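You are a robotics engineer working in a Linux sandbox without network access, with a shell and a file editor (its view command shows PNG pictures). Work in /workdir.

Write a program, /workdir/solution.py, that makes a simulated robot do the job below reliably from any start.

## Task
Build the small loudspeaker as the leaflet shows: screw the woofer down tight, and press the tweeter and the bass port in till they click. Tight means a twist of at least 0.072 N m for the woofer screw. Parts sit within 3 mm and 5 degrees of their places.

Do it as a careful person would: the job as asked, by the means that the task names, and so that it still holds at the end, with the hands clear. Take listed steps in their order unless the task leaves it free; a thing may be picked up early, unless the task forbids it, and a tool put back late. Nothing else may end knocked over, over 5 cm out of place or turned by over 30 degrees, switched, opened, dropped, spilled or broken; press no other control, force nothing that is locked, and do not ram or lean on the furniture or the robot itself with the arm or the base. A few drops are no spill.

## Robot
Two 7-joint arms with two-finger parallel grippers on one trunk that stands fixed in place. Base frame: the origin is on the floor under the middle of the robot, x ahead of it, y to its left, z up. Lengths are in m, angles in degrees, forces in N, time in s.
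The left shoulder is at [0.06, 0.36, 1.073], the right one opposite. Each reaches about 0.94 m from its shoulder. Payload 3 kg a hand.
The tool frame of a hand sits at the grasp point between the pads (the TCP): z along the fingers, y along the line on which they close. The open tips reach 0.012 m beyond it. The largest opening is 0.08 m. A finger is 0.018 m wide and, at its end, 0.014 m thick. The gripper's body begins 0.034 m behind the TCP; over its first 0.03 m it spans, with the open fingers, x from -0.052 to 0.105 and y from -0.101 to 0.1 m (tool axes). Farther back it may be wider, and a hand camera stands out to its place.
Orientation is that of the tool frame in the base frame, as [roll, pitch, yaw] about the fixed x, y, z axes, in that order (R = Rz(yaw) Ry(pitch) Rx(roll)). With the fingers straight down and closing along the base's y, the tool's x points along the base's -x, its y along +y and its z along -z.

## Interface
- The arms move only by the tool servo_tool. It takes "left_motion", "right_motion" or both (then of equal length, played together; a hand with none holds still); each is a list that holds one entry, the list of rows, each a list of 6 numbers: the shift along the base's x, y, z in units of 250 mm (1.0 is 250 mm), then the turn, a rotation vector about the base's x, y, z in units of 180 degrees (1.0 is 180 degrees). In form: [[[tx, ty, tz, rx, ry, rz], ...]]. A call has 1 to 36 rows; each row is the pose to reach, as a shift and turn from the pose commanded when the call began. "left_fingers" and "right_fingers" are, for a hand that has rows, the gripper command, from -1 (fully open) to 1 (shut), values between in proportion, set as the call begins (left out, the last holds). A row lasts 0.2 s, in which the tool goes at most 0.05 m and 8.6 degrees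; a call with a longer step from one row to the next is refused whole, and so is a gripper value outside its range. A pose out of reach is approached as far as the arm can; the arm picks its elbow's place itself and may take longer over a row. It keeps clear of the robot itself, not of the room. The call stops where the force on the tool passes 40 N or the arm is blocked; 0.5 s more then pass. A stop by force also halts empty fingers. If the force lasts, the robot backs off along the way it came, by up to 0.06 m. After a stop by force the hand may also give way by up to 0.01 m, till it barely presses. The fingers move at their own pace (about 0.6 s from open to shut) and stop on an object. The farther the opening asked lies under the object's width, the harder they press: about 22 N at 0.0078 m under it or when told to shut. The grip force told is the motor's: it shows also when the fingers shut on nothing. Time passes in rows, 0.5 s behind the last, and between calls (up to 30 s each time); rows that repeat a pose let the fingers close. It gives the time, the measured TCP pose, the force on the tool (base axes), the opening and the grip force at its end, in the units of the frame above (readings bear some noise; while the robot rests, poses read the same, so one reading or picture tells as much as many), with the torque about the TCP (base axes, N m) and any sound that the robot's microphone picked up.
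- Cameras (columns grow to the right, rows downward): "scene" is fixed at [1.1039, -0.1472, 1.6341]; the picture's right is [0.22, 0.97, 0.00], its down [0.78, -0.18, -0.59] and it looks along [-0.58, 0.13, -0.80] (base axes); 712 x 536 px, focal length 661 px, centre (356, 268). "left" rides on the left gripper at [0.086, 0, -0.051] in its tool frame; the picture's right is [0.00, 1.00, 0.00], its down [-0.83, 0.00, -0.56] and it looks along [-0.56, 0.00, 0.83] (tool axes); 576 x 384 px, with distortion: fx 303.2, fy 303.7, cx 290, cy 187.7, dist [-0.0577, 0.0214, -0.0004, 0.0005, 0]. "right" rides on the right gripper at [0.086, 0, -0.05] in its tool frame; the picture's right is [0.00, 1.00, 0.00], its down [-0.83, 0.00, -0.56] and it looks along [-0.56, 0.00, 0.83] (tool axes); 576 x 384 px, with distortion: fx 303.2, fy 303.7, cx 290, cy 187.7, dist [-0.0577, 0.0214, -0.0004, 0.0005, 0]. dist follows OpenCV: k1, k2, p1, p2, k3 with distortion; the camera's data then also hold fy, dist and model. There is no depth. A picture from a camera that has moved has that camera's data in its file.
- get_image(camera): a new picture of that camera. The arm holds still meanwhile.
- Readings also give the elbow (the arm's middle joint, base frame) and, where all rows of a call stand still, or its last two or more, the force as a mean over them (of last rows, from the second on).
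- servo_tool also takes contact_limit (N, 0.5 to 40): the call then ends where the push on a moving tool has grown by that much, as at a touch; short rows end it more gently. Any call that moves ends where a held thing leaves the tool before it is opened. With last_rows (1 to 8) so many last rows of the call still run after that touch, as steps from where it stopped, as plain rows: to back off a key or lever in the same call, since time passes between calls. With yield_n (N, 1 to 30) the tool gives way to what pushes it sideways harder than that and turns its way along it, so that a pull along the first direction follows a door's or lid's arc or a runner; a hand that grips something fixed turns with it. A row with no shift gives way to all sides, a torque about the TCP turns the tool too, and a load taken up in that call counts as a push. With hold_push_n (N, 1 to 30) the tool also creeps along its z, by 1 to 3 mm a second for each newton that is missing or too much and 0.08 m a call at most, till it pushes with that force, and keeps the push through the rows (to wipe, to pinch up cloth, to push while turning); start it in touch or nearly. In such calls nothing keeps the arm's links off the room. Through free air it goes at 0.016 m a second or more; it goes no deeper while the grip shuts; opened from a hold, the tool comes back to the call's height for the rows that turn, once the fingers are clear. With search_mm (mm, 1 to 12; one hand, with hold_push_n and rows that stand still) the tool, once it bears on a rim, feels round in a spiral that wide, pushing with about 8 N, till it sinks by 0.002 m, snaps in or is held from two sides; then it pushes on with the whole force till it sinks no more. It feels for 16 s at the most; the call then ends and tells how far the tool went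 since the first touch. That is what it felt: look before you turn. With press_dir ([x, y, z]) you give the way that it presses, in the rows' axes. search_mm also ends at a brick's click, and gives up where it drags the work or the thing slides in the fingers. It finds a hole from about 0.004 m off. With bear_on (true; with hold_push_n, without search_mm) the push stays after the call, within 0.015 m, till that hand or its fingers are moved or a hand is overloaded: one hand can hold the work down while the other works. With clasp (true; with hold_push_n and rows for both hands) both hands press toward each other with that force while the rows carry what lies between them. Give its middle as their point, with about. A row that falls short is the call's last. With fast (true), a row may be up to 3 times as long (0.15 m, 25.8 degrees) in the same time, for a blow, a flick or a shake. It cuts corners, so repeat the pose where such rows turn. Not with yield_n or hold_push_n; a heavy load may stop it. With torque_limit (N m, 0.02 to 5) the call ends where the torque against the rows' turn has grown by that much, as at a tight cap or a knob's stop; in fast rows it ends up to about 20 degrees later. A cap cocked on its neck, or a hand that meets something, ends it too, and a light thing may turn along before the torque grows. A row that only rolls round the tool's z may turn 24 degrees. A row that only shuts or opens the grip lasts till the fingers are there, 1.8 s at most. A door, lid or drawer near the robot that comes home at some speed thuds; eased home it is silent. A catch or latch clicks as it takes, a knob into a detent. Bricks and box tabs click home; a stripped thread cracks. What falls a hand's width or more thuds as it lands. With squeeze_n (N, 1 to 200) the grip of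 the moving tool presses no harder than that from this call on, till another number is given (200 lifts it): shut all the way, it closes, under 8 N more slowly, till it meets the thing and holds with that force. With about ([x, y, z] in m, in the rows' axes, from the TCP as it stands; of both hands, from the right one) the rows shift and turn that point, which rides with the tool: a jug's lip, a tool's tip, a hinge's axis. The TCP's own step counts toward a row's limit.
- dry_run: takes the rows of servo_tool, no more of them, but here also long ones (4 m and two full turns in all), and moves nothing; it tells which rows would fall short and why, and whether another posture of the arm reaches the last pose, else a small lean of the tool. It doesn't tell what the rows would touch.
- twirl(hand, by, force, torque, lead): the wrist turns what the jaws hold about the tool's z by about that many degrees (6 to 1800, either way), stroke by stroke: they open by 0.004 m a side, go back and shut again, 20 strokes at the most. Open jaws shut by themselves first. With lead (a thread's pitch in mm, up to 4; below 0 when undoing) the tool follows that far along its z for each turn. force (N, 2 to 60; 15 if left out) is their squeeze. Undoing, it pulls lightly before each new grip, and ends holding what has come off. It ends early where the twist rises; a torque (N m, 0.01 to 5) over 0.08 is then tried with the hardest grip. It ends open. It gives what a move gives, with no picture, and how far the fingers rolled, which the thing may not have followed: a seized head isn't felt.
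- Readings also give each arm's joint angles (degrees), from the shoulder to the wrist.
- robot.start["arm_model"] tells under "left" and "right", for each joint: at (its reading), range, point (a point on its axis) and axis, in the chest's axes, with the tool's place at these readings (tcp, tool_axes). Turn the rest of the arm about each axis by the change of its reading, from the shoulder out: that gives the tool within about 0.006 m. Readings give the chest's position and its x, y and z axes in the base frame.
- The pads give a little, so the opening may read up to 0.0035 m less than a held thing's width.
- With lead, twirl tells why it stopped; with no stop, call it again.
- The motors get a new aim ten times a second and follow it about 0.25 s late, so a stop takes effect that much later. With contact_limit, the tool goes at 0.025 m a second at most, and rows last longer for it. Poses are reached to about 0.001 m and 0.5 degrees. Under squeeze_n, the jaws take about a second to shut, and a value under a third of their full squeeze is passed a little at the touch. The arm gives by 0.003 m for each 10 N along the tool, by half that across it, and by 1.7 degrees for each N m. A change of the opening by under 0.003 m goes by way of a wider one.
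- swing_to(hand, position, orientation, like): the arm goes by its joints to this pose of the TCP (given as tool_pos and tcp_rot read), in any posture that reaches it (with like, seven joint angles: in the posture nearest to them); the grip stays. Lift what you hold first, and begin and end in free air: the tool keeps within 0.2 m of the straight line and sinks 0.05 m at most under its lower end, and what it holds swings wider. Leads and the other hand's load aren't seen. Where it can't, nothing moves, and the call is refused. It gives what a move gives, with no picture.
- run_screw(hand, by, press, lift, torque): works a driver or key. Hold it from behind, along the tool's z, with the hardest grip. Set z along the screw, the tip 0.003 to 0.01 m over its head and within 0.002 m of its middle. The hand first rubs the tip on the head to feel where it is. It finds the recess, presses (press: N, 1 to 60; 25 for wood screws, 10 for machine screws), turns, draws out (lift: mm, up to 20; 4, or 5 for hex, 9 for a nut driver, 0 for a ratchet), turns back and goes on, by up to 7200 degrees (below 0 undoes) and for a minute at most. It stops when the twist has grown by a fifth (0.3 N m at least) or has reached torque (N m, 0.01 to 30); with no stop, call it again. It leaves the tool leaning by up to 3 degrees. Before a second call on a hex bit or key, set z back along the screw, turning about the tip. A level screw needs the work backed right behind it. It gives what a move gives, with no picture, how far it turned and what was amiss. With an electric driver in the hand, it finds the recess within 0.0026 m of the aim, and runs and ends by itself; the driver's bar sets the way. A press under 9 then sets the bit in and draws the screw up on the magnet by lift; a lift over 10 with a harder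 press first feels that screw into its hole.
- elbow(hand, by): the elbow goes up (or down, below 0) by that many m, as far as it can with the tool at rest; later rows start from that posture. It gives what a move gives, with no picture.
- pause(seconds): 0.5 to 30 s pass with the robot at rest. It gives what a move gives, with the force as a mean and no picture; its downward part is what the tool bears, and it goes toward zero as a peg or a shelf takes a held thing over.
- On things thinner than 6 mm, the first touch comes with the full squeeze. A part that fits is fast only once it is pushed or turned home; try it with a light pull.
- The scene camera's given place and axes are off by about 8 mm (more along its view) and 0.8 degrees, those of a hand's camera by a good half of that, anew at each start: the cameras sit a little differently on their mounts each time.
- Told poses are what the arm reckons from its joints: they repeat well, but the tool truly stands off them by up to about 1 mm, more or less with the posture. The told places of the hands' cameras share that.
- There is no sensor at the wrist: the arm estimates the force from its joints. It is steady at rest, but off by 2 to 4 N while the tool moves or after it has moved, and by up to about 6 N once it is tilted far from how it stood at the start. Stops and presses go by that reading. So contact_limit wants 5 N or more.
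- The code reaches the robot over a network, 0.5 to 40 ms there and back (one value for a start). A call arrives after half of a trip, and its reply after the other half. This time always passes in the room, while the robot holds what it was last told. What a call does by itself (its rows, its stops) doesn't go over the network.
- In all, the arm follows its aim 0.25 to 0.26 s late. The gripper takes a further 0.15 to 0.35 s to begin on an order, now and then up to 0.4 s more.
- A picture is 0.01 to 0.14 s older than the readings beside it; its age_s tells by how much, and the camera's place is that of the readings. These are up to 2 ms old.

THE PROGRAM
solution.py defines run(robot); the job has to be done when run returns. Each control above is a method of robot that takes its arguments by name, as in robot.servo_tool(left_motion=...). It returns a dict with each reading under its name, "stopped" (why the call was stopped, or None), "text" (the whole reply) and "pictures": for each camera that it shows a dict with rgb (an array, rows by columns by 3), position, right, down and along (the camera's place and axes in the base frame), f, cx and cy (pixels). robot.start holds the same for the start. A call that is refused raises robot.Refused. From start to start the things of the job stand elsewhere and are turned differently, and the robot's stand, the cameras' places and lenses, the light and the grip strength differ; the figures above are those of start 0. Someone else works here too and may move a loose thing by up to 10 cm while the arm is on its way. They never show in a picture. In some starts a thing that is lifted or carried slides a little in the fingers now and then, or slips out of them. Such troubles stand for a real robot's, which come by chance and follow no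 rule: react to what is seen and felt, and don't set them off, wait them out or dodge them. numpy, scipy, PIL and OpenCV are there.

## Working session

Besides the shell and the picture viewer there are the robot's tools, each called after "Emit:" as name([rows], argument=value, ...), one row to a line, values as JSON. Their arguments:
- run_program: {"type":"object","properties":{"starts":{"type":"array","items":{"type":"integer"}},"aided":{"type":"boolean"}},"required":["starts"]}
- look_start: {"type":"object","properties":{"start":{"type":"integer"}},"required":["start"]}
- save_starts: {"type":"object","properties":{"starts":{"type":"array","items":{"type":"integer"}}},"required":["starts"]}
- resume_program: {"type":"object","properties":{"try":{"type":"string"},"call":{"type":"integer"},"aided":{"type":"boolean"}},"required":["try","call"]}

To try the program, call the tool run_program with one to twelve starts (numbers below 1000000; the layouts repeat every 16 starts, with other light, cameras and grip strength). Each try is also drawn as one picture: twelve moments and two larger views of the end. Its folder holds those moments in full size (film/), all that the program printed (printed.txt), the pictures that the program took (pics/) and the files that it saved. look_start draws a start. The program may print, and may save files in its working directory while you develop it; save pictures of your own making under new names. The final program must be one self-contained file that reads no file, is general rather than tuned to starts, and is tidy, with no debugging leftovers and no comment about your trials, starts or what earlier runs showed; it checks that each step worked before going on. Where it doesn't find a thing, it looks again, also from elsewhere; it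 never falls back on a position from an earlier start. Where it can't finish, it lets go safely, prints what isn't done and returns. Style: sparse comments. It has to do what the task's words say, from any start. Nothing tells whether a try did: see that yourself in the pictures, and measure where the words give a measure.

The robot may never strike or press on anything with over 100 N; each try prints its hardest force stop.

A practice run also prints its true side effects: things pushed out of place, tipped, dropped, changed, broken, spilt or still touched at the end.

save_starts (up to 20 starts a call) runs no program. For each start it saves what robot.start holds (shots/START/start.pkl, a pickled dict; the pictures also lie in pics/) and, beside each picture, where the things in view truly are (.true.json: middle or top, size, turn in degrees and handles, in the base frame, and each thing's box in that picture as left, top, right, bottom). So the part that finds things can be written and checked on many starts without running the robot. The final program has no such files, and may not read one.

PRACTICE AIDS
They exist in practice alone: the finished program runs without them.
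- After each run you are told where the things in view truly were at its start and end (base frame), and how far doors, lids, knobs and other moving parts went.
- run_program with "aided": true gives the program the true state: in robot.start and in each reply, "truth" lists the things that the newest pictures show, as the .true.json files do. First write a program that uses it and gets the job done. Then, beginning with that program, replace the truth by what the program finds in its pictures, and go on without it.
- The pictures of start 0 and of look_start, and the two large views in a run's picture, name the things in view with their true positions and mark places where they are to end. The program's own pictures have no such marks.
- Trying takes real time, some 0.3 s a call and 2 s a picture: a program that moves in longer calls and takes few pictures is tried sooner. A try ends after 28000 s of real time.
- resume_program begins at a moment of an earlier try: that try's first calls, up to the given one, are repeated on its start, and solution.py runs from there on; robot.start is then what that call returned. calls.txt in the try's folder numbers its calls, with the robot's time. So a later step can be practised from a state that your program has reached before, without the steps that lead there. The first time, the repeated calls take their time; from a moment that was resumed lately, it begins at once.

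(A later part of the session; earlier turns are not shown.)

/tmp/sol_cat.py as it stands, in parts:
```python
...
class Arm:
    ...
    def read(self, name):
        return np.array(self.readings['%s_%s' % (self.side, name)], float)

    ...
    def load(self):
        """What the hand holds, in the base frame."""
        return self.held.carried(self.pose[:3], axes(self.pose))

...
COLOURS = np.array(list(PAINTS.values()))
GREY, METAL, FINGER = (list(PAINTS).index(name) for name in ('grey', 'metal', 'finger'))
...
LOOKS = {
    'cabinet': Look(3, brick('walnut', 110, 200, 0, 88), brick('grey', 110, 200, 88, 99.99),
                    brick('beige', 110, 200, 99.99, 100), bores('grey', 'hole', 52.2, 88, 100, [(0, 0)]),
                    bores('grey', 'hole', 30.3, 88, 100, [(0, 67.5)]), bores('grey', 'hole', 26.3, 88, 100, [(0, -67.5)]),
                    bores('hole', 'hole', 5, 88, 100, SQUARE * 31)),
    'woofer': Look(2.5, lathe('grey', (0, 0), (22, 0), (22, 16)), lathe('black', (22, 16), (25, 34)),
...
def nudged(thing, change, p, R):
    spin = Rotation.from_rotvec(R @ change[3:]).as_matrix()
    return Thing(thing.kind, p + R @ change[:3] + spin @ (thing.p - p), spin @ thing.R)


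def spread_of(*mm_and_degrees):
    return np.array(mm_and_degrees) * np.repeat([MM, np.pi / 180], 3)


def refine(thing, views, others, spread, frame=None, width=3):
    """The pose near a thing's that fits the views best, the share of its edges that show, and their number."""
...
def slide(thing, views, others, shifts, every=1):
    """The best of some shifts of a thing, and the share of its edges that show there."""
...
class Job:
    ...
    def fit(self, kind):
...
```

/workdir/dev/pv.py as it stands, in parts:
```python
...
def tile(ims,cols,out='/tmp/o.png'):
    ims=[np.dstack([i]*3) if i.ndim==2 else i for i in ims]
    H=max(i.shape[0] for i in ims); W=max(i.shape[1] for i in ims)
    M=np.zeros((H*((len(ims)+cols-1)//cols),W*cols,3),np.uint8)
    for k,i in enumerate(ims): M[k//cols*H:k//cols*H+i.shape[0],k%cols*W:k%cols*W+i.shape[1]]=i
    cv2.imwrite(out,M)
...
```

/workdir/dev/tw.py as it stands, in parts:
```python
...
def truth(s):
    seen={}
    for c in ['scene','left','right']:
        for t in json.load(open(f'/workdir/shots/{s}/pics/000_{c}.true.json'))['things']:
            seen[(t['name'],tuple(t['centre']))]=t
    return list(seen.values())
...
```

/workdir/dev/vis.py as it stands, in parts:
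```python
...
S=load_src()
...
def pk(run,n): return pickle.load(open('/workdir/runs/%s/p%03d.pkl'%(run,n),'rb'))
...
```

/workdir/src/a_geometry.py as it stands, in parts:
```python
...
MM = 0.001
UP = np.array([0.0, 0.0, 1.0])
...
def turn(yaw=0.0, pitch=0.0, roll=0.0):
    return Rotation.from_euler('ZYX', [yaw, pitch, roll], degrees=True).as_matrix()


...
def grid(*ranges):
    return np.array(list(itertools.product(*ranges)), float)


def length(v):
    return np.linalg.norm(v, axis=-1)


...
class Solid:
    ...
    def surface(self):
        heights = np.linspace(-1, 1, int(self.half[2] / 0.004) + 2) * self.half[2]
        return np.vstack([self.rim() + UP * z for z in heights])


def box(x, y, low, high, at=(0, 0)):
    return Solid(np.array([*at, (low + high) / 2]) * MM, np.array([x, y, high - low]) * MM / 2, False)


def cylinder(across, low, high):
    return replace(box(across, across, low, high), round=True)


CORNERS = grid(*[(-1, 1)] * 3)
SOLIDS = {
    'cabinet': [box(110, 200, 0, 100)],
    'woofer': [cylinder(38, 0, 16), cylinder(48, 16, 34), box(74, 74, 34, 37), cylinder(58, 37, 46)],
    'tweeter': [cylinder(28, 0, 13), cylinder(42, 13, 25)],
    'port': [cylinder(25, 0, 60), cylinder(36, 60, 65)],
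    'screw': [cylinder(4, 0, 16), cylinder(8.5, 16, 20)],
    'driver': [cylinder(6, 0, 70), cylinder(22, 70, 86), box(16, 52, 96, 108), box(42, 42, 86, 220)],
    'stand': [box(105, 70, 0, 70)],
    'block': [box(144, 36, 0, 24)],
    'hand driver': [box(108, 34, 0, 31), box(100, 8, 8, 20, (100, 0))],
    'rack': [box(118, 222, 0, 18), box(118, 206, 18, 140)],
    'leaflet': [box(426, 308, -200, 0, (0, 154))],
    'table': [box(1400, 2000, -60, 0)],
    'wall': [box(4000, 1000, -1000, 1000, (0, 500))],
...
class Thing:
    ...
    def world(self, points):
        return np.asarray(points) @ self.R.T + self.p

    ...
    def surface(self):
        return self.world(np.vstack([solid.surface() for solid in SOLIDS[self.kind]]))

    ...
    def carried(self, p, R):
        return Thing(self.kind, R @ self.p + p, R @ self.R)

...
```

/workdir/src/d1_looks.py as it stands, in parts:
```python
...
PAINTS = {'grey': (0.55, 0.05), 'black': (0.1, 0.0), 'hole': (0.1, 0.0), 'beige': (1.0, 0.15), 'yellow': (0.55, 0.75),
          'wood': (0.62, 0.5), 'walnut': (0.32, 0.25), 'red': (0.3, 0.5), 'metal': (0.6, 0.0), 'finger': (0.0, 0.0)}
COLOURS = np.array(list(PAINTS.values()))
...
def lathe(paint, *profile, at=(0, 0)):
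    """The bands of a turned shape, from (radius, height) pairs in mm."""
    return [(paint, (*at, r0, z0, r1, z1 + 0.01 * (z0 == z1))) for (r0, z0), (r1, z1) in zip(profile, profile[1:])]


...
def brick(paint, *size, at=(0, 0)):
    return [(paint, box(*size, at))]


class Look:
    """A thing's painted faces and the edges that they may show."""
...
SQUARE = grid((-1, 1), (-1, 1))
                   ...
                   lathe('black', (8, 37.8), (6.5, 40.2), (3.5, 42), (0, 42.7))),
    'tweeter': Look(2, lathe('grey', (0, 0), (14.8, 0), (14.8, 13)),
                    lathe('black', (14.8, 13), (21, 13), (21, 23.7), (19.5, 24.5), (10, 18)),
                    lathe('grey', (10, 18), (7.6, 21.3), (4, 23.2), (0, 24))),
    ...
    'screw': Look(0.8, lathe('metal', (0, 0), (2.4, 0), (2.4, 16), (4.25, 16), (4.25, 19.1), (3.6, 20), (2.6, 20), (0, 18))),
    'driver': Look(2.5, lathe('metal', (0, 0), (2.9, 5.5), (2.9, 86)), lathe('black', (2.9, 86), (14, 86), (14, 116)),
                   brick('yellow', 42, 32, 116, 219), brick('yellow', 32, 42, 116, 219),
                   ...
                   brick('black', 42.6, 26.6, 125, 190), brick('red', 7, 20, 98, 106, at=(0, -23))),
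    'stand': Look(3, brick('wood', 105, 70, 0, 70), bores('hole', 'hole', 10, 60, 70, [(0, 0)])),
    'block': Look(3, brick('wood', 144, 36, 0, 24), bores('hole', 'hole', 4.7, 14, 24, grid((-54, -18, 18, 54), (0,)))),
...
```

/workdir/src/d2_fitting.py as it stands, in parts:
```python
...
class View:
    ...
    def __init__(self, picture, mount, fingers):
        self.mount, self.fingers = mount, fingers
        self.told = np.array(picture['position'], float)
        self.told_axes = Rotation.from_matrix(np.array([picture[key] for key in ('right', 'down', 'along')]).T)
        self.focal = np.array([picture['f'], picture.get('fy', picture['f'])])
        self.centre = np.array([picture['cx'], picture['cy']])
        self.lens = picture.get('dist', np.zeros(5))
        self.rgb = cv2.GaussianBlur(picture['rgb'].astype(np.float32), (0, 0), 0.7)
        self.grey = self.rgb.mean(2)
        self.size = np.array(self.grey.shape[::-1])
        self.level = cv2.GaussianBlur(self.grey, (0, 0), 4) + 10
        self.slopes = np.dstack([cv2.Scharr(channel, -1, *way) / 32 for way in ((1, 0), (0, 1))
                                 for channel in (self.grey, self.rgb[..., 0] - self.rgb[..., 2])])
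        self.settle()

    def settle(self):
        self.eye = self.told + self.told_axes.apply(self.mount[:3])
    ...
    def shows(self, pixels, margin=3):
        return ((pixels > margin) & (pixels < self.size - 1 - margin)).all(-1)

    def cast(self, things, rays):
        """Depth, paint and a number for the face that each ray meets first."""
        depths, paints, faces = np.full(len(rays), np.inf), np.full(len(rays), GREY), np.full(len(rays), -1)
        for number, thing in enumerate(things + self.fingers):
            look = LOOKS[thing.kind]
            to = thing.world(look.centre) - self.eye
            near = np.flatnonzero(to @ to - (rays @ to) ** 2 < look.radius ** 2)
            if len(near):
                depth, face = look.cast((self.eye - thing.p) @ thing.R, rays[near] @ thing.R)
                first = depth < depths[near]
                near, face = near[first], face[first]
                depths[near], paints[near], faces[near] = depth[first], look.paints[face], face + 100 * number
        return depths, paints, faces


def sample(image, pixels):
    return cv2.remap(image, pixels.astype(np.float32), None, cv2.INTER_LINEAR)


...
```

View /tmp/o.png

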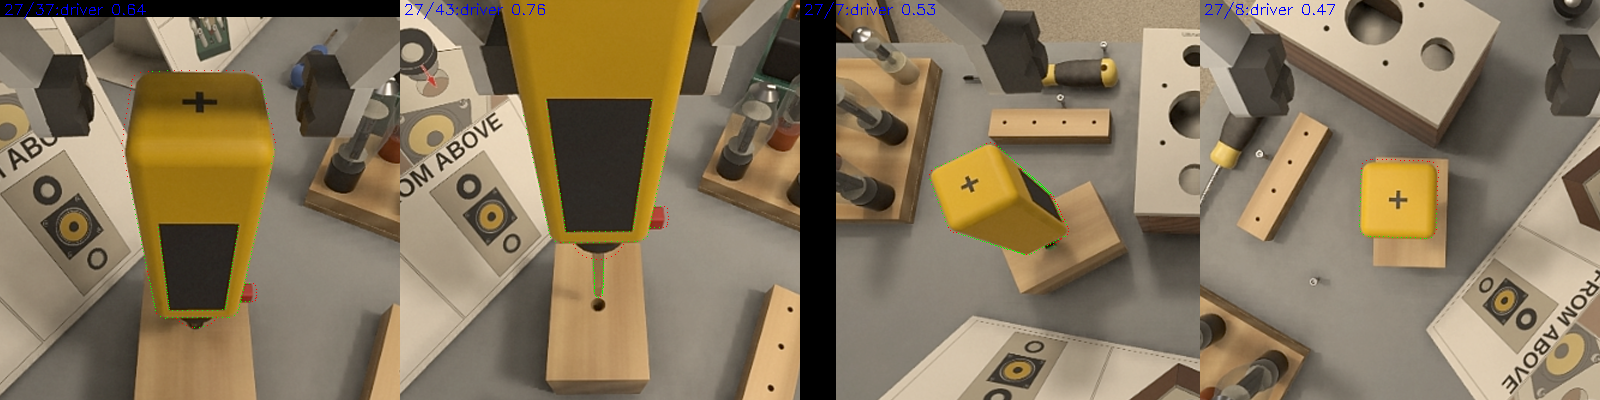

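```bash
cd /workdir && python - <<'EOF'
s=open('src/d1_looks.py').read()
a=s.index("    'driver': Look("); b=s.index("    'stand': Look(")
s=s[:a]+"""    'driver': Look(2.5, lathe('metal', (0, 0), (2.9, 5), (2.9, 90.5)), lathe('black', (2.9, 90.5), (13.8, 90.5), (13.8, 115)),
                   brick('yellow', 42, 31, 115, 217), brick('yellow', 31, 42, 115, 217),
                   *[lathe('yellow', (0, 115.5), (5.5, 115.5), (5.5, 216), (0, 216), at=at) for at in SQUARE * 15.5],
                   brick('black', 42.02, 26.6, 125, 189.5), brick('red', 7.5, 18, 98.5, 106.5, at=(0, -22))),
"""+s[b:]
s=s.replace("lathe('grey', (0, 0), (14.8, 0), (14.8, 13)),\n                    lathe('black', (14.8, 13), (21, 13),","lathe('grey', (0, 0), (14.8, 0), (14.8, 13.5)),\n                    lathe('black', (14.8, 13.5), (21, 13.5),")
open('src/d1_looks.py','w').write(s)
s=open('src/a_geometry.py').read()
a=s.index("SOLIDS = {"); b=s.index("    'stand': [box")
s=s[:a]+"""SOLIDS = {
    'cabinet': [box(110, 200, 0, 100)],
    'woofer': [cylinder(44, 0, 16), cylinder(50, 16, 34), box(74, 74, 34, 37), cylinder(58, 37, 46)],
    'tweeter': [cylinder(29.6, 0, 13), cylinder(42, 13, 25)],
    'port': [cylinder(25.2, 0, 60), cylinder(36, 60, 65)],
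    'screw': [cylinder(4.8, 0, 16), cylinder(8.5, 16, 20)],
    'driver': [cylinder(6, 0, 90), cylinder(28, 90, 115), box(8, 62, 98, 107), box(42, 42, 115, 220)],
"""+s[b:]
s=s.replace("'hand driver': [box(108, 34, 0, 31), box(100, 8, 8, 20, (100, 0))],","'hand driver': [cylinder(33, 0, 103), cylinder(8, 103, 204)],")
open('src/a_geometry.py','w').write(s)
EOF
cd dev; python dims.py driver "" | head -30; python - <<'EOF'
from tw import *
for s in range(16):
    T=truth(s); print(s,[(t['name'][:9],t['centre'][:2],round(t['yaw'])) for t in T if t['name'] in('loudspeaker leaflet','valve rack','loudspeaker cabinet','cross screwdriver','woofer screw block','yellow screwdriver block','electric cross screwdriver')])
EOF
```

```text
driver fits 227 score [0.45 0.67 0.83]
circ 13.8 90.5             n 1961 found 0.96 d(r|x,y,z) [0.45 0.   1.84] mad 0.69
circ 2.9 5.0               n 363 found 0.79 d(r|x,y,z) [-0.47  0.   -0.93] mad 1.10
circ 5.5 115.5             n 1081 found 0.98 d(r|x,y,z) [-0.45  0.   -0.37] mad 0.43
circ 5.5 216.0             n 399 found 1.00 d(r|x,y,z) [-0.82  0.    0.7 ] mad 0.50
edge - 21.0 115.0          n 1505 found 1.00 d(r|x,y,z) [ 0.   -0.32 -0.3 ] mad 0.35
edge - 21.0 217.0          n 815 found 0.98 d(r|x,y,z) [ 0.   -0.55 -0.23] mad 0.62
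edge - 31.0 106.5          n 300 found 0.94 d(r|x,y,z) [ 0.   -0.39  0.82] mad 0.41
edge - 31.0 98.5           n 435 found 0.99 d(r|x,y,z) [ 0.   0.2 -0.1] mad 0.45
edge 21.0 - 115.0          n 1671 found 0.94 d(r|x,y,z) [-0.57  0.   -0.87] mad 0.45
edge 21.0 - 125.0          n 1398 found 0.95 d(r|x,y,z) [0.89 0.   0.88] mad 0.33
edge 21.0 - 189.5          n 1067 found 1.00 d(r|x,y,z) [-0.    0.    0.06] mad 0.40
edge 21.0 - 217.0          n 755 found 1.00 d(r|x,y,z) [-0.78  0.    0.52] mad 0.51
edge 21.0 13.3 -           n 5707 found 0.99 d(r|x,y,z) [-0.15 -0.09  0.  ] mad 0.24
edge 3.7 - 106.5           n 410 found 0.94 d(r|x,y,z) [-0.17  0.    0.06] mad 0.41
edge 3.7 - 98.5            n 534 found 0.95 d(r|x,y,z) [0.66 0.   0.25] mad 0.46
edge 3.7 31.0 -            n 377 found 0.96 d(r|x,y,z) [-0.01 -0.08  0.  ] mad 0.33
edge 3.8 - 106.5           n 400 found 0.90 d(r|x,y,z) [-0.22  0.    0.1 ] mad 0.44
edge 3.8 - 98.5            n 497 found 0.97 d(r|x,y,z) [0.62 0.   0.18] mad 0.42
edge 3.8 31.0 -            n 385 found 0.94 d(r|x,y,z) [-0.15 -0.11  0.  ] mad 0.33
limb 13.8 90.5             n 425 found 0.93 d(r|x,y,z) [0.38 0.   0.  ] mad 0.48
limb 2.9 5.0               n 3796 found 0.86 d(r|x,y,z) [0.24 0.   0.  ] mad 0.86
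limb 5.5 115.5             n 9549 found 0.96 d(r|x,y,z) [-0.1  0.   0. ] mad 0.30
0 [('loudspeak', [0.555, -0.012], 0), ('loudspeak', [0.674, 0.306], 15), ('electric ', [0.764, 0.071], 26), ('yellow sc', [0.764, 0.071], 26), ('cross scr', [0.756, -0.103], 2), ('woofer sc', [0.715, -0.027], 0)]
1 [('loudspeak', [0.555, -0.012], 0), ('loudspeak', [0.633, 0.342], 4), ('electric ', [0.722, 0.127], -9), ('yellow sc', [0.722, 0.128], -9), ('cross scr', [0.74, -0.1], 0), ('woofer sc', [0.715, -0.027], 0)]
2 [('loudspeak', [0.555, -0.012], 0), ('electric ', [0.659, 0.146], -7), ('loudspeak', [0.567, 0.363], 4), ('yellow sc', [0.659, 0.147], -7), ('cross scr', [0.733, -0.095], -6), ('woofer sc', [0.715, -0.027], 0)]
3 [('loudspeak', [0.527, -0.002], 3), ('loudspeak', [0.576, 0.328], 2), ('electric ', [0.717, 0.112], -17), ('yellow sc', [0.717, 0.113], -17), ('cross scr', [0.74, -0.1], -11)]
4 [('loudspeak', [0.555, -0.012], 0), ('electric ', [0.741, 0.073], 23), ('loudspeak', [0.621, 0.322], 14), ('yellow sc', [0.741, 0.074], 23), ('woofer sc', [0.715, -0.027], 0)]
5 [('loudspeak', [0.555, 0.095], 1), ('loudspeak', [0.577, 0.401], 5), ('electric ', [0.689, 0.186], -16), ('cross scr', [0.737, -0.004], 6), ('yellow sc', [0.69, 0.187], -16), ('woofer sc', [0.715, 0.073], 0)]
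6 [('loudspeak', [0.55, 0.071], 6), ('loudspeak', [0.607, 0.432], -1), ('electric ', [0.726, 0.229], 0), ('yellow sc', [0.726, 0.23], 0), ('cross scr', [0.746, 0.01], 1), ('woofer sc', [0.715, 0.073], 0)]
7 [('loudspeak', [0.555, 0.038], 0), ('loudspeak', [0.632, 0.391], -4), ('electric ', [0.72, 0.196], 6), ('cross scr', [0.731, -0.058], -7), ('woofer sc', [0.715, 0.023], 0), ('yellow sc', [0.72, 0.197], 6)]
8 [('loudspeak', [0.559, -0.022], -3), ('electric ', [0.723, 0.137], 8), ('loudspeak', [0.64, 0.356], 14), ('yellow sc', [0.722, 0.138], 8), ('cross scr', [0.74, -0.099], -1), ('woofer sc', [0.715, -0.027], 0)]
9 [('loudspeak', [0.562, -0.002], 3), ('loudspeak', [0.578, 0.358], 6), ('cross scr', [0.752, -0.105], 1), ('electric ', [0.707, 0.09], 13), ('woofer sc', [0.715, -0.027], 0)]
10 [('loudspeak', [0.545, 0.071], 4), ('loudspeak', [0.668, 0.433], 3), ('electric ', [0.709, 0.197], 8), ('yellow sc', [0.709, 0.198], 8)]
11 [('loudspeak', [0.545, 0.003], -1), ('electric ', [0.68, 0.117], 28), ('loudspeak', [0.596, 0.328], -10), ('yellow sc', [0.68, 0.118], 28), ('cross scr', [0.74, -0.1], 0), ('woofer sc', [0.715, -0.027], 0)]
12 [('loudspeak', [0.555, -0.012], 0), ('loudspeak', [0.591, 0.319], -7), ('electric ', [0.725, 0.089], -13), ('yellow sc', [0.726, 0.09], -13), ('woofer sc', [0.715, -0.027], 0)]
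13 [('loudspeak', [0.554, 0.062], 5), ('loudspeak', [0.57, 0.45], -4), ('electric ', [0.732, 0.188], -21), ('cross scr', [0.755, -0.001], 14), ('yellow sc', [0.733, 0.189], -21), ('woofer sc', [0.715, 0.073], 0)]
14 [('loudspeak', [0.556, -0.029], 4), ('loudspeak', [0.592, 0.331], 6), ('electric ', [0.72, 0.115], -4), ('yellow sc', [0.72, 0.116], -4), ('cross scr', [0.753, -0.081], 2), ('woofer sc', [0.715, -0.027], 0)]
15 [('loudspeak', [0.551, 0.005], 0), ('loudspeak', [0.612, 0.35], -1), ('cross scr', [0.729, -0.118], 2), ('woofer sc', [0.715, -0.027], 0), ('electric ', [0.732, 0.117], -6)]
```

```bash
cd /workdir && cat > src/d3_search.py <<'EOF'


# ---------------------------------------------------------------- searching the table

TABLE = 0.73
CELL = 2 * MM
FIELD = np.stack(np.meshgrid(np.arange(0.24, 1.06, CELL), np.arange(-0.3, 0.6, CELL), indexing='ij'), -1)


@dataclass
class Rest:
    """A way to lie still: the tilt, the turn about its own axis, and how often the look repeats in a full turn."""
    tilt: float = 0
    spin: float = 0
    repeats: int = 1


RESTS = {
    'cabinet': [Rest(repeats=2)], 'leaflet': [Rest(60, -90)], 'rack': [Rest(repeats=2)], 'stand': [Rest(repeats=2)],
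    'block': [Rest(repeats=2), Rest(90, 90, 2)], 'hand driver': [Rest(94)],
    'driver': [Rest(90), Rest(90, 90)],
    'woofer': [Rest(repeats=4), Rest(50), Rest(180, 0, 4)],
    'tweeter': [Rest(repeats=24), Rest(65), Rest(180, 0, 24)],
    'port': [Rest(repeats=24), Rest(85), Rest(180, 0, 24)],
    'screw': [Rest(repeats=24), Rest(83), Rest(180, 0, 24)],
}


def resting(thing, level):
    """The same thing with its lowest point at a level."""
    return replace(thing, p=thing.p + UP * (level - thing.world(LOOKS[thing.kind].edges[:, :3])[:, 2].min()))


def overhead(views, masks, height):
    """The views' mean tones on a level plane, leaving out what the masks hide."""
    points = np.dstack([FIELD, np.full(FIELD.shape[:2], height)])
    total, count = 0, 0
    for view, mask in zip(views, masks):
        pixels = view.pixels(points)
        free = sample(mask, pixels)[..., None] * view.shows(pixels)[..., None]
        total, count = total + free * sample(view.tones, pixels), count + free
    middle = np.median((total / count.clip(0.5))[count[..., 0] > count.max() / 2], 0)
    return np.float32((total - middle * count) / (count + 0.7))


def from_above(thing):
    """Tones of a thing seen from above, round its centre, and the height at which most of it shows."""
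    look = LOOKS[thing.kind]
    steps = np.arange(-int(look.radius / CELL) - 5, int(look.radius / CELL) + 6) * CELL
    eye = thing.world(look.centre) + UP * 5
    rays = grid(steps, steps, (-5,)) + 1e-7
    depths, faces = look.cast((eye - thing.p) @ thing.R, rays @ thing.R)
    hit = np.isfinite(depths)
    bright, warm = COLOURS[np.where(hit, look.paints[faces], GREY)].T
    tones = np.c_[np.log(bright + 0.05), 2 * warm].reshape(len(steps), -1, 2)
    near = cv2.dilate(np.uint8(hit).reshape(len(steps), -1), np.ones((9, 9))) > 0
    return np.float32((tones - tones[near].mean(0)) * near[..., None]), eye[2] - 5 * np.median(depths[hit])


def summits(score, count, apart=7):
    tops = np.argwhere(score >= cv2.dilate(score, np.ones((2 * apart + 1,) * 2)))
    return [tuple(top) for top in tops[np.argsort(-score[tuple(tops.T)])[:count]]]


def seeds(kind, rest, views, masks, count):
    """Poses where the table looks most like a thing at rest."""
    model = resting(Thing(kind, np.zeros(3), turn(0, rest.tilt) @ turn(rest.spin)), TABLE)
    tones, height = from_above(model)
    picture = overhead(views, masks, height)
    yaws = np.arange(0, 360 / rest.repeats, 7.5 if len(tones) > 70 else 15)
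    size = len(tones)
    scores = []
    for yaw in yaws:
        turned = cv2.warpAffine(tones, cv2.getRotationMatrix2D((size // 2,) * 2, yaw, 1), (size, size))
        scores.append(sum(cv2.filter2D(picture[..., i], -1, turned[..., i], borderType=cv2.BORDER_CONSTANT) for i in (0, 1)))
    scores = np.array(scores) / (tones ** 2).sum()
    found = []
    for top in summits(scores.max(0), count):
        R = turn(yaws[scores[:, top[0], top[1]].argmax()])
        centre = R @ model.world(LOOKS[kind].centre) * [1, 1, 0]
        found.append((scores.max(0)[top], model.carried(np.r_[FIELD[top], 0] - centre, R)))
    return found
EOF
python - <<'EOF'
s=open('/workdir/src/d2_fitting.py').read()
s=s.replace("""        self.settle()

    def settle(self):""","""        speck = cv2.cornerMinEigenVal(np.log(self.grey + 10), 5)
        self.tones = np.dstack([np.log(self.grey + 10), (self.rgb[..., 0] - self.rgb[..., 2]) / (self.grey + 20), np.sqrt(speck.clip(0))])
        self.settle()

    def settle(self):""",1)
s=s.replace("""    def cast(self, things, rays):""","""    def mask(self, things):
        \"\"\"Nil where the things or the fingers show, one elsewhere.\"\"\"
        mask = np.ones(self.grey.shape, np.float32)
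        for thing in things + self.fingers:
            for solid in SOLIDS[thing.kind]:
                points = thing.world(solid.surface())
                points = points[((points - self.eye) @ self.axes)[:, 2] > 0.25 * length(points - self.eye)]
                if len(points):
                    cv2.fillConvexPoly(mask, cv2.convexHull(np.int32(self.pixels(points).round())), 0)
        return cv2.erode(mask, np.ones((7, 7)))

    def cast(self, things, rays):""",1)
open('/workdir/src/d2_fitting.py','w').write(s)
s=open('/workdir/src/a_geometry.py').read()
s=s.replace("""    'table': [box""","""    'finger': [box(22, 17, -10, 13, (0, 7.5)), box(24, 28, -45, -6, (0, 18))],
    'table': [box""")
open('/workdir/src/a_geometry.py','w').write(s)
EOF
cd dev && python cal.py | cut -c1-60 && cat > s1.py <<'EOF'
from vis import *
C=pickle.load(open('/workdir/dev/cal.pkl','rb')); ims=[]
for run in list(C)[0:12:5]:
    M,c,O=C[run]; V=[view(pk(run,n),M) for n in range(1,10)]; cab=S.Thing('cabinet',*c); O=[S.Thing(*o) for o in O]
    known=[cab]+[o for o in O if o.kind in('leaflet','driver','stand')]
    t0=time.time(); masks=[v.mask(known) for v in V]; t1=time.time(); P=S.overhead(V,masks,.748); print(t1-t0,time.time()-t1)
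    ims+=[np.uint8(np.clip(x,0,255))[::-1,::-1] for x in(P[...,0]*80+150,P[...,1]*200+100,P[...,2]*5000+20)]
tile(ims,3)
EOF
python s1.py
```

```text
034_start10 cab [-0.34  0.4 ] 0.9 L [-1.54 -2.75 -3.06  0.31
034_start5 cab [0.08 0.33] -0.4 L [-2.5  -0.15  0.67 -0.1   
034_start6 cab [-0.05 -0.28] 0.3 L [-1.52 -4.75 -4.19 -0.08 
034_start7 cab [-0.07 -0.71] -0.4 L [-2.37  2.16  0.78  0.66
034_start8 cab [0.9  0.14] -0.0 L [ 0.46 -1.16  3.08 -0.01  
034_start9 cab [-0.67 -0.19] 0.2 L [-2.29  0.5   0.74 -0.03 
035_start27 cab [0.05 0.68] 0.1 L [ -0.66  -3.73 -12.91  -0.
035_start28 cab [-0.03 -0.01] -0.0 L [ 6.22  1.3   2.03 -0.2
035_start29 cab [-0.37 -0.71] -0.1 L [-3.08  1.38  3.79 -0.0
035_start30 cab [0.01 0.39] 0.2 L [-2.9   0.76 -2.48 -0.1   
035_start31 cab [-0.05 -0.5 ] -0.2 L [-2.08  1.01  2.12  0.0
035_start37 cab [-0.12 -0.09] 0.2 L [-2.19 -1.73  7.18 -0.18
0.05444812774658203 0.11846113204956055
0.05321860313415527 0.10479307174682617
0.05159711837768555 0.10338115692138672
```

View /tmp/o.png

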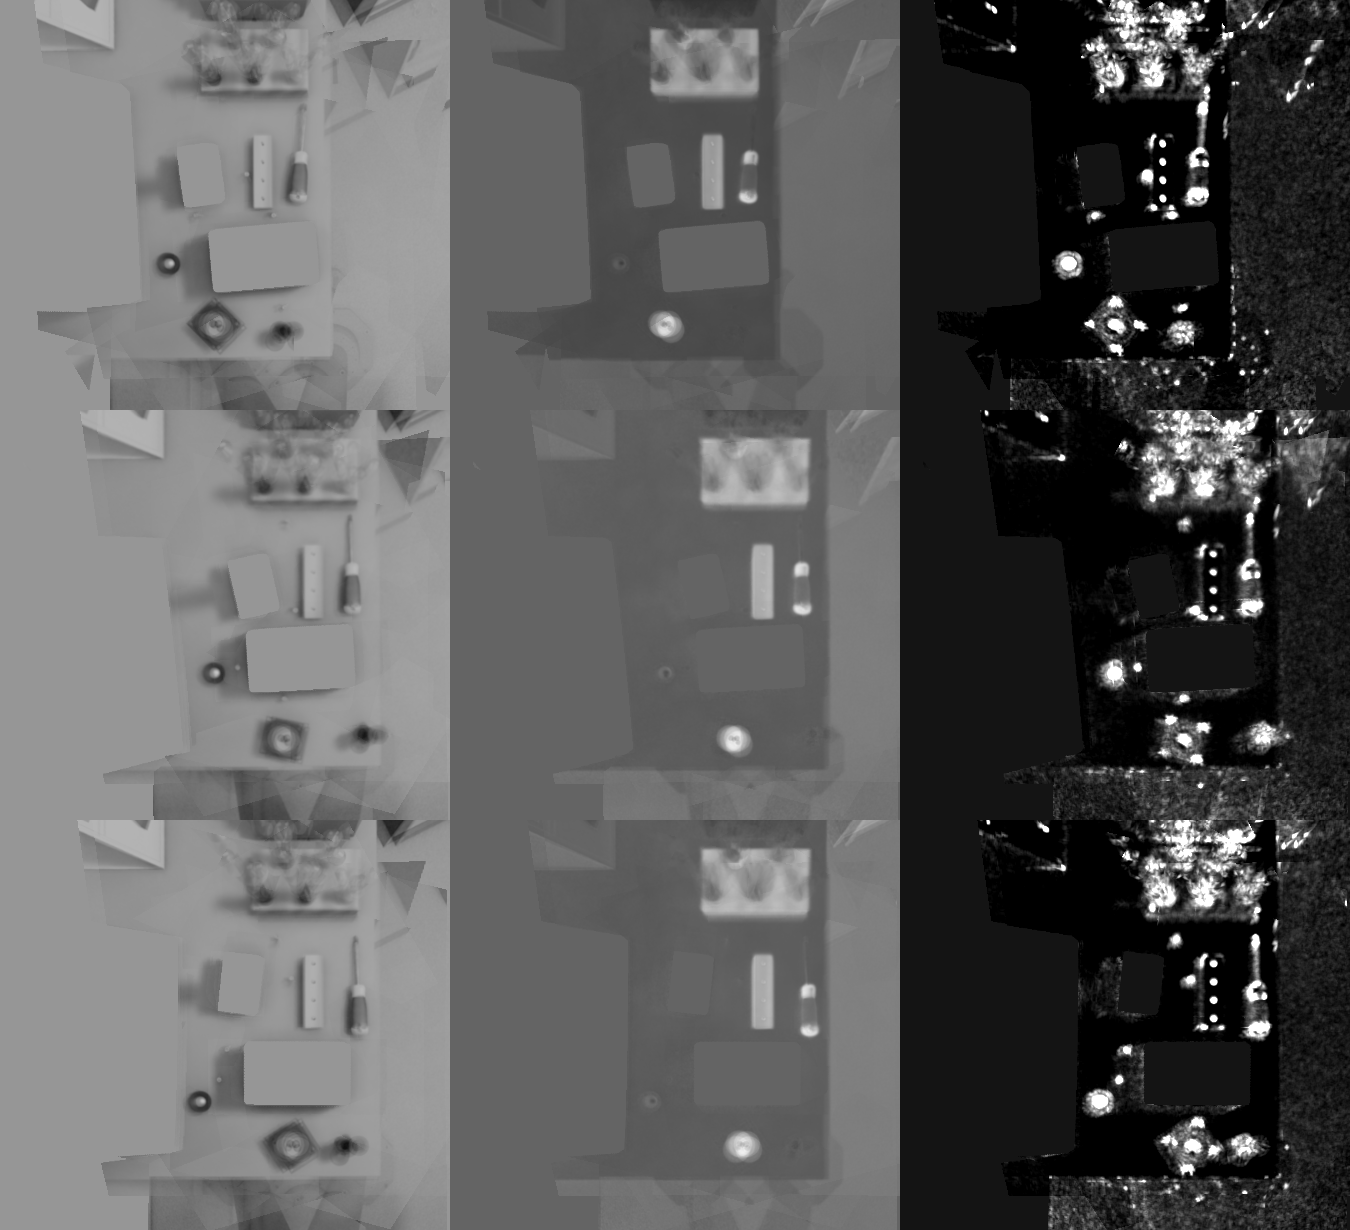

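```bash
cd /workdir && python - <<'EOF'
s=open('/workdir/src/d3_search.py').read()
s=s[:s.index("def seeds(")]+'''def seeds(kind, rest, views, masks, region, count):
    """Poses in a region of the table where it looks most like a thing at rest."""
    model = resting(Thing(kind, np.zeros(3), turn(0, rest.tilt) @ turn(rest.spin)), TABLE)
    tones, height = from_above(model)
    picture = overhead(views, masks, height)
    size = len(tones)
    yaws = np.arange(0, 360 / rest.repeats, 7.5 if size > 70 else 15)
    if kind == 'screw':
        scores = cv2.GaussianBlur(picture[..., 2], (0, 0), 1)[None]
    else:
        turned = [cv2.warpAffine(tones, cv2.getRotationMatrix2D((size // 2,) * 2, yaw, 1), (size, size)) for yaw in yaws]
        scores = np.array([sum(cv2.filter2D(picture[..., i], -1, each[..., i], borderType=cv2.BORDER_CONSTANT)
                               for i in (0, 1)) for each in turned]) / (tones ** 2).sum()
    for top in summits(np.where(region, scores.max(0), -9), count):
        R = turn(yaws[scores[:, top[0], top[1]].argmax()])
        yield model.carried(np.r_[FIELD[top], 0] - R @ model.world(LOOKS[kind].centre) * [1, 1, 0], R)


def spun(thing, angle):
    return nudged(thing, spread_of(0, 0, 0, 0, 0, angle), thing.world(LOOKS[thing.kind].centre), np.eye(3))


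def near(thing, views, others, reach, angles=(0,)):
    """The best fit within reach (mm) of a thing that rests, turned by one of the angles: (share, thing)."""
    steps = np.arange(-reach, reach + 1, 1.0 + (reach > 8)) * MM
    every = 1 + len(LOOKS[thing.kind].edges) // 150
    best = max((slide(spun(thing, angle), views, others, grid(steps, steps, (0,)), every) for angle in angles),
               key=lambda fit: fit[0])[1]
    best, share, count = refine(best, views, others, spread_of(3, 3, 0, 0, 0, 5))
    return share * count / (count + 10), best
'''
open('/workdir/src/d3_search.py','w').write(s)
EOF
cd dev && cat > s2.py <<'EOF'
from vis import *
C=pickle.load(open('/workdir/dev/cal.pkl','rb'))
for run in list(C)[slice(*map(int,sys.argv[1].split(':')))]:
    M,c,O=C[run]; V=[view(pk(run,n),M) for n in range(1,10)]; T=[S.Thing('cabinet',*c)]+[S.Thing(*o) for o in O]
    known=[]; region=(S.FIELD[...,0]>.33)&(S.FIELD[...,0]<.98)&(S.FIELD[...,1]>T[0].p[1]-.16)
    print(run)
    for kind in ('cabinet','leaflet','stand','rack','block','hand driver','woofer','port','tweeter','screw'):
        t0=time.time(); masks=[v.mask(known) for v in V]; out=[]
        for seed in S.seeds(kind,S.RESTS[kind][0],V,masks,region,8 if kind=='screw' else 3):
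            big=S.LOOKS[kind].radius>.06
            sc,f=S.near(seed,V,known,20 if kind=='leaflet' else 4 if kind=='screw' else 10,(-4,0,4) if big else (-5,5) if kind=='woofer' else (0,))
            tr=[t for t in T if t.kind==kind]; e=min([S.length(t.p-f.p) for t in tr]+[9])*1000; e0=min([S.length(t.p-seed.p) for t in tr]+[9])*1000
            out.append('%.2f/%.0f>%.1f'%(sc,e0,e) if e<15 or e0<15 else '%.2f'%sc)
            if kind=='rack' and len(out)==1: rack=f
        print('  ',kind,*out,'t%.1f'%(time.time()-t0))
        known+=[t for t in T if t.kind==kind or kind=='stand' and t.kind=='driver'] or [rack]
EOF
python s2.py 0:4
```

```text
034_start10
   cabinet 0.73/2>0.4 0.08 0.09 t0.9
   leaflet 0.07 0.05 0.06 t1.3
   stand 0.60/2>1.6 0.18 0.28 t0.9
   rack 0.37 0.37 0.19 t0.6
   block 0.74/1>0.5 0.05 0.06 t0.9
   hand driver 0.08 0.54/19>3.8 0.20 t1.0
   woofer 0.85/2>1.5 0.08 0.17 t0.6
   port 0.87/2>1.1 0.07 0.08 t0.3
   tweeter 0.75/1>1.8 0.10 0.09 t0.3
   screw 0.59/3>0.4 0.32/6>8.0 0.53/3>0.7 0.17 0.41/4>2.1 0.20 0.20 0.51 t0.5
034_start5
   cabinet 0.63/1>0.4 0.04 0.08 t0.7
   leaflet 0.14 0.07 0.06 t1.2
   stand 0.48/1>0.4 0.07 0.10 t0.8
   rack 0.06 0.13 0.08 t0.6
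   block 0.51/1>0.5 0.06 0.06 t0.9
   hand driver 0.26 0.23 0.09 t1.0
   woofer 0.73/2>1.3 0.07 0.05 t0.5
   port 0.69/0>1.7 0.07 0.12 t0.3
   tweeter 0.70/1>1.9 0.09 0.08 t0.4
   screw 0.45/1>1.8 0.15 0.39/1>0.5 0.46/3>0.4 0.31/4>1.9 0.24 0.21 0.10 t0.5
034_start6
   cabinet 0.73/1>0.1 0.08 0.06 t0.8
   leaflet 0.07 0.06 0.09 t1.2
   stand 0.30 0.09 0.10 t0.8
   rack 0.44 0.44 0.17 t0.6
   block 0.68/1>0.6 0.06 0.06 t0.9
   hand driver 0.06 0.52/13>4.0 0.10 t1.0
   woofer 0.84/2>0.8 0.08 0.07 t0.5
   port 0.86/0>0.4 0.22 0.08 t0.3
   tweeter 0.77/1>1.3 0.08 0.04 t0.3
   screw 0.13 0.47/6>0.2 0.51/1>0.2 0.40/2>0.6 0.22 0.37/4>0.9 0.15 0.21 t0.5
034_start7
   cabinet 0.67/1>0.5 0.07 0.05 t0.8
   leaflet 0.12 0.07 0.06 t1.2
   stand 0.27 0.54/14>2.0 0.09 t0.9
   rack 0.20 0.38 0.38 t0.6
   block 0.71/1>1.2 0.06 0.05 t0.9
   hand driver 0.10 0.17 0.09 t0.9
   woofer 0.71/1>0.8 0.14 0.07 t0.5
   port 0.70/2>1.4 0.12 0.06 t0.3
   tweeter 0.66/1>1.2 0.08 0.10 t0.3
   screw 0.55/4>0.7 0.14 0.58/3>1.7 0.50/4>0.6 0.44/3>2.2 0.23 0.21 0.11 t0.5
```

```bash
cd /workdir/dev && cat > s3.py <<'EOF'
from vis import *
from collections import defaultdict
C=pickle.load(open('/workdir/dev/cal.pkl','rb')); G=defaultdict(list)
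for run in C:
    M,c,O=C[run]; T=[S.Thing('cabinet',*c)]+[S.Thing(*o) for o in O]
    for n in (1,3,7,8):
        v=view(pk(run,n),M); P=np.c_[np.random.uniform([.34,T[0].p[1]-.13],[.86,.4],(6000,2)),np.full(6000,.73)]; px=v.pixels(P); ok=v.shows(px); P,px=P[ok],px[ok]
        r=(P-v.eye)/S.length(P-v.eye)[:,None]; d,pa,fa=v.cast(T,r); tn=S.sample(v.tones,px[:,None])[:,0]
        ref=np.median(tn[fa<0],0); G['ref'].append(ref)
        for i,t in enumerate(T):
            for p in set(pa[fa//100==i]):
                m=(fa//100==i)&(pa==p)
                if m.sum()>4: G[t.kind+' '+list(S.PAINTS)[p]].append(np.median(tn[m],0)-ref)
for k,x in sorted(G.items()): x=np.array(x); print(k.ljust(20),len(x),np.percentile(x[:,0],[5,50,95]),np.percentile(x[:,1],[5,50,95]))
EOF
python s3.py
```

```text
block wood           48 [0.24 0.32 0.39] [0.34 0.41 0.48]
cabinet beige        48 [0.43 0.51 0.54] [0.07 0.09 0.1 ]
cabinet grey         48 [-0.26 -0.    0.23] [0.1  0.14 0.17]
cabinet hole         48 [-1.14 -0.49 -0.09] [0.1  0.12 0.16]
cabinet walnut       48 [-0.84 -0.54 -0.24] [0.14 0.32 0.38]
driver black         38 [-1.5  -1.24 -0.61] [0.01 0.22 0.59]
driver red           16 [-0.47 -0.31 -0.14] [0.92 1.09 1.15]
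driver yellow        44 [-0.45  0.02  0.3 ] [0.81 1.   1.19]
hand driver black    44 [-0.81 -0.48 -0.39] [0.09 0.1  0.15]
hand driver metal    40 [-0.25 -0.08  0.17] [-0.02  0.01  0.05]
hand driver yellow   47 [-0.07  0.27  0.4 ] [0.51 0.61 0.68]
leaflet beige        47 [-0.14  0.29  0.45] [0.06 0.08 0.1 ]
port black           37 [-1.6  -1.27 -1.01] [-0.02 -0.    0.02]
ref                  48 [4.64 4.77 4.97] [0.09 0.14 0.19]
screw metal          17 [-0.35 -0.04  0.29] [-0.03  0.    0.04]
stand wood           48 [-0.03  0.05  0.17] [0.42 0.47 0.52]
tweeter black        46 [-1.49 -1.12 -0.95] [0.   0.01 0.02]
tweeter grey         37 [-0.38 -0.18  0.34] [-0.01  0.04  0.08]
woofer black         37 [-1.37 -1.02 -0.87] [-0.01  0.    0.01]
woofer grey          3 [-1.18 -1.09 -1.07] [-0.03 -0.02  0.01]
woofer yellow        34 [-0.09  0.11  0.19] [0.77 0.82 0.85]
```

```bash
cd /workdir && cat > src/d3_search.py <<'EOF'


# ---------------------------------------------------------------- searching the table

TABLE = 0.73
CELL = 2 * MM
FIELD = np.stack(np.meshgrid(np.arange(0.24, 1.06, CELL), np.arange(-0.3, 0.6, CELL), indexing='ij'), -1)
TONES = np.c_[np.log(COLOURS[:, 0] + 0.05), 2 * COLOURS[:, 1] / (COLOURS[:, 0] + 0.1)]


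@dataclass
class Rest:
    """A way to lie still: the height (mm) that shows best from above, the turn after which it looks the same,
    its tilt and its spin about its own axis."""
    height: float
    period: float = 360
    tilt: float = 0
    spin: float = 0


RESTS = {
    'cabinet': [Rest(100, 180)], 'leaflet': [Rest(0, 360, 60, -90)], 'stand': [Rest(70, 180)], 'rack': [Rest(26, 180)],
    'block': [Rest(24, 180), Rest(36, 180, 90, 90)], 'hand driver': [Rest(22, 360, 90)],
    'driver': [Rest(42, 360, 90), Rest(42, 360, 90, 90)],
    'woofer': [Rest(38, 90), Rest(35, 360, 50), Rest(14, 90, 180)],
    'port': [Rest(60, 1), Rest(22, 360, 85), Rest(30, 1, 180)],
    'tweeter': [Rest(22, 1), Rest(24, 360, 65), Rest(14, 1, 180)],
    'screw': [Rest(18, 1), Rest(4, 360, 83)],
}


def resting(thing, level):
    """The same thing with its lowest point at a level."""
    return replace(thing, p=thing.p + UP * (level - thing.world(LOOKS[thing.kind].edges[:, :3])[:, 2].min()))


def overhead(views, masks, height):
    """The views' mean tones on a level plane against the table's, leaving out what the masks hide; and where they see it."""
    points = np.dstack([FIELD, np.full(FIELD.shape[:2], height)])
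    total, count = 0, 0
    for view, mask in zip(views, masks):
        pixels = view.pixels(points)
        free = sample(mask, pixels)[..., None] * view.shows(pixels)[..., None]
        total, count = total + free * sample(view.tones, pixels), count + free
    tones = (total / count.clip(0.5))[count[..., 0] > count.max() / 3]
    table = np.median(tones[tones[:, 1] <= np.percentile(tones[:, 1], 30)], 0)
    return np.float32((total - table * count) / (count + 0.3)), count[..., 0] > 0.5


def from_above(thing, height):
    """Tones of a thing seen from above, round its centre, and where they count."""
    look = LOOKS[thing.kind]
    steps = np.arange(-int(look.radius / CELL) - 5, int(look.radius / CELL) + 6) * CELL
    eye = thing.world(look.centre) + UP * 5
    depths, faces = look.cast((eye - thing.p) @ thing.R, (grid(steps, steps, (-5,)) + 1e-7) @ thing.R)
    hit = np.isfinite(depths).reshape(len(steps), -1)
    tones = (TONES[look.paints[faces]] - TONES[GREY]).reshape(*hit.shape, 2) * hit[..., None]
    sharp = np.abs(eye[2] - 5 * depths - height).reshape(hit.shape) < 0.04
    return np.float32(np.dstack([0.8 * tones, hit | cv2.dilate(np.uint8(sharp), np.ones((9, 9)))]))


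def summits(score, count, apart=7):
    tops = np.argwhere(score >= cv2.dilate(score, np.ones((2 * apart + 1,) * 2)))
    return [tuple(top) for top in tops[np.argsort(-score[tuple(tops.T)])[:count]] if score[tuple(top)] > 0]


def seeds(kind, rest, views, masks, region, count):
    """Poses in a region of the table where it looks most like a thing at rest."""
    model = resting(Thing(kind, np.zeros(3), turn(0, rest.tilt) @ turn(rest.spin)), TABLE)
    template = from_above(model, TABLE + rest.height * MM)
    picture = overhead(views, masks, TABLE + rest.height * MM)[0]
    size = len(template)
    yaws = np.arange(0, rest.period, 7.5 if size > 70 else 15)
    if kind == 'screw':
        scores = cv2.GaussianBlur(picture[..., 2], (0, 0), 1)[None]
    else:
        picture[..., 2] = -0.5 * (picture[..., :2] ** 2).sum(2)
        turned = [cv2.warpAffine(template, cv2.getRotationMatrix2D((size // 2,) * 2, yaw, 1), (size, size)) for yaw in yaws]
        scores = np.array([sum(cv2.filter2D(picture[..., i], -1, each[..., i], borderType=cv2.BORDER_CONSTANT)
                               for i in range(3)) for each in turned])
    for top in summits(scores.max(0) * region, count):
        R = turn(yaws[scores[:, top[0], top[1]].argmax()])
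        yield model.carried(np.r_[FIELD[top], 0] - R @ model.world(LOOKS[kind].centre) * [1, 1, 0], R)


def spun(thing, angle):
    return nudged(thing, spread_of(0, 0, 0, 0, 0, angle), thing.world(LOOKS[thing.kind].centre), np.eye(3))


def near(thing, views, others, reach, angles=(0,)):
    """The best fit within reach (mm) of a thing that rests, turned by one of the angles: (share, thing)."""
    steps = np.arange(-reach, reach + 1, 1.0 + (reach > 8)) * MM
    every = 1 + len(LOOKS[thing.kind].edges) // 150
    best = max((slide(spun(thing, angle), views, others, grid(steps, steps, (0,)), every) for angle in angles),
               key=lambda fit: fit[0])[1]
    best, share, count = refine(best, views, others, spread_of(3, 3, 0, 0, 0, 5))
    return share * count / (count + 10), best
EOF
sed -i "s/'wood': (0.62, 0.5)/'wood': (0.66, 0.44)/" src/d1_looks.py
cd dev; python s2.py 0:12 | grep -v -e woofer -e port -e tweeter -e cabinet -e block
```

```text
034_start10
   leaflet 0.12 0.05 0.13 t1.7
   stand 0.59/1>1.6 0.07 0.07 t1.1
   rack 0.35 0.06 0.20 t0.7
   hand driver 0.49/12>1.3 0.26 0.12 t1.2
   screw 0.59/1>0.4 0.32/6>8.0 0.17 0.53/3>0.7 0.41/6>2.1 0.20 0.51 0.20 t0.5
034_start5
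   leaflet 0.11 0.17 0.10 t1.6
   stand 0.48/2>0.5 0.07 0.11 t1.1
   rack 0.11 0.05 0.23 t0.7
   hand driver 0.44/15>2.3 0.16 0.12 t1.2
   screw 0.22 0.15 0.45/1>1.8 0.39/3>0.5 0.15 0.46/3>0.4 0.13 0.18 t0.5
034_start6
   leaflet 0.05 0.10 0.08 t1.6
   stand 0.59/2>0.9 0.08 0.04 t1.1
   rack 0.40 0.24 0.05 t0.7
   hand driver 0.51/6>1.6 0.28 0.06 t1.3
   screw 0.13 0.47/4>0.2 0.51/1>0.2 0.15 0.40/2>0.6 0.37/4>0.9 0.15 0.21 t0.5
034_start7
   leaflet 0.10 0.14 0.11 t1.7
   stand 0.53/2>2.0 0.07 0.04 t1.1
   rack 0.05 0.23 0.35 t0.8
   hand driver 0.53/5>1.6 0.29 0.08 t1.3
   screw 0.18 0.55/4>0.7 0.14 0.58/3>1.7 0.50/4>0.6 0.20 0.44/2>2.2 0.20 t0.5
034_start8
   leaflet 0.05 0.07 0.07 t1.6
   stand 0.32 0.59/3>1.5 0.07 t1.2
   rack 0.06 0.21 0.34 t0.8
   hand driver 0.48/16>1.0 0.24 0.08 t1.4
   screw 0.22 0.20 0.62/1>0.4 0.19 0.17 0.40/2>0.5 0.51/5>0.4 0.21 t0.5
034_start9
   leaflet 0.15 0.06 0.09 t1.6
   stand 0.52/1>0.6 0.07 0.10 t1.2
   rack 0.05 0.17 0.29 t0.8
   hand driver 0.50/18>0.8 0.21 0.08 t1.3
   screw 0.62/4>1.4 0.46/4>1.0 0.19 0.14 0.19 0.39/4>0.5 0.19 0.19 t0.6
035_start27
   leaflet 0.04 0.08 0.10 t1.7
   stand 0.64/2>1.2 0.07 0.14 t1.2
   rack 0.06 0.25 0.39 t0.8
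   hand driver 0.54/5>0.6 0.27 0.09 t1.3
   screw 0.65/1>1.4 0.21 0.13 0.60/1>1.3 0.56/3>1.5 0.20 0.19 0.48/2>2.0 t0.6
035_start28
   leaflet 0.11 0.08 0.02 t1.6
   stand 0.59/0>0.7 0.08 0.06 t1.3
   rack 0.05 0.22 0.33 t0.8
   hand driver 0.47/20>1.2 0.21 0.08 t1.4
   screw 0.25 0.61/1>0.9 0.53/4>0.8 0.17 0.47/4>0.3 0.21 0.16 0.24 t0.5
035_start29
   leaflet 0.09 0.10 0.07 t1.6
   stand 0.64/1>0.7 0.09 0.09 t1.1
   rack 0.14 0.06 0.22 t0.7
   hand driver 0.52/13>1.8 0.21 0.13 t1.3
   screw 0.15 0.31 0.25 0.28 0.47/5>1.4 0.22 0.22 0.21 t0.5
035_start30
   leaflet 0.10 0.09 0.09 t1.7
   stand 0.65/0>0.9 0.07 0.18 t1.1
   rack 0.27 0.43 0.04 t0.7
   hand driver 0.52/19>1.3 0.29 0.09 t1.3
   screw 0.27 0.18 0.55/3>0.3 0.26 0.20 0.45/3>0.8 0.21 0.52/2>0.2 t0.5
035_start31
   leaflet 0.12 0.07 0.16 t1.5
   stand 0.60/2>0.4 0.08 0.11 t1.1
   rack 0.06 0.21 0.15 t0.7
   hand driver 0.49/14>1.1 0.21 0.08 t1.3
   screw 0.60/1>0.9 0.13 0.19 0.56/2>1.1 0.48/4>0.8 0.25 0.16 0.18 t0.5
035_start37
   leaflet 0.07 0.11 0.06 t1.5
   stand 0.59/1>1.2 0.09 0.06 t1.1
   rack 0.05 0.18 0.24 t0.7
   hand driver 0.51/13>0.8 0.20 0.08 t1.3
   screw 0.22 0.53/1>1.0 0.54/3>0.9 0.17 0.47/1>0.7 0.19 0.19 0.28 t0.5
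```

```bash
cd /workdir && sed -i "s/'leaflet': \[Rest(0, 360, 60, -90)\]/'leaflet': [Rest(0, 360, 60, 90)]/" src/d3_search.py && cat >> src/d3_search.py <<'EOF'


def table_top(views, things):
    """The cells of the field that lie on the table: the hull of its bare patches."""
    picture, seen = overhead(views, [view.mask(things) for view in views], TABLE)
    bright, warm, speck = np.moveaxis(picture, -1, 0)
    bare = seen & (np.abs(bright) < 0.3) & (np.abs(warm) < 0.04) & (speck < 0.002)
    bare = cv2.morphologyEx(np.uint8(bare), cv2.MORPH_OPEN, np.ones((7, 7)))
    return cv2.fillConvexPoly(np.zeros_like(bare), cv2.convexHull(cv2.findNonZero(bare)), 1)
EOF
cd dev && cat > s1.py <<'EOF'
from vis import *
C=pickle.load(open('/workdir/dev/cal.pkl','rb')); ims=[]
for run in list(C):
    M,c,O=C[run]; V=[view(pk(run,n),M) for n in range(1,10)]; cab=S.Thing('cabinet',*c); O=[S.Thing(*o) for o in O]
    known=[cab]+[o for o in O if o.kind in('leaflet',)]
    masks=[v.mask(known) for v in V]; P,seen=S.overhead(V,masks,.73); R=S.table_top(V,known)
    im=np.uint8(np.clip(np.dstack([P[...,0]*80+120,P[...,1]*400+120,P[...,2]*10000+100]),0,255)); 
    bright, warm, speck = np.moveaxis(P, -1, 0); bare = seen & (np.abs(bright) < 0.3) & (np.abs(warm) < 0.04) & (speck < 0.002); im[bare]//=2
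    cv2.drawContours(im,cv2.findContours(R,0,2)[0],-1,(0,0,255),2)
    ims.append(cv2.resize(im[::-1,::-1],None,fx=.7,fy=.7,interpolation=3))
tile(ims,4)
EOF
python s1.py
```

```text
(no output)
```

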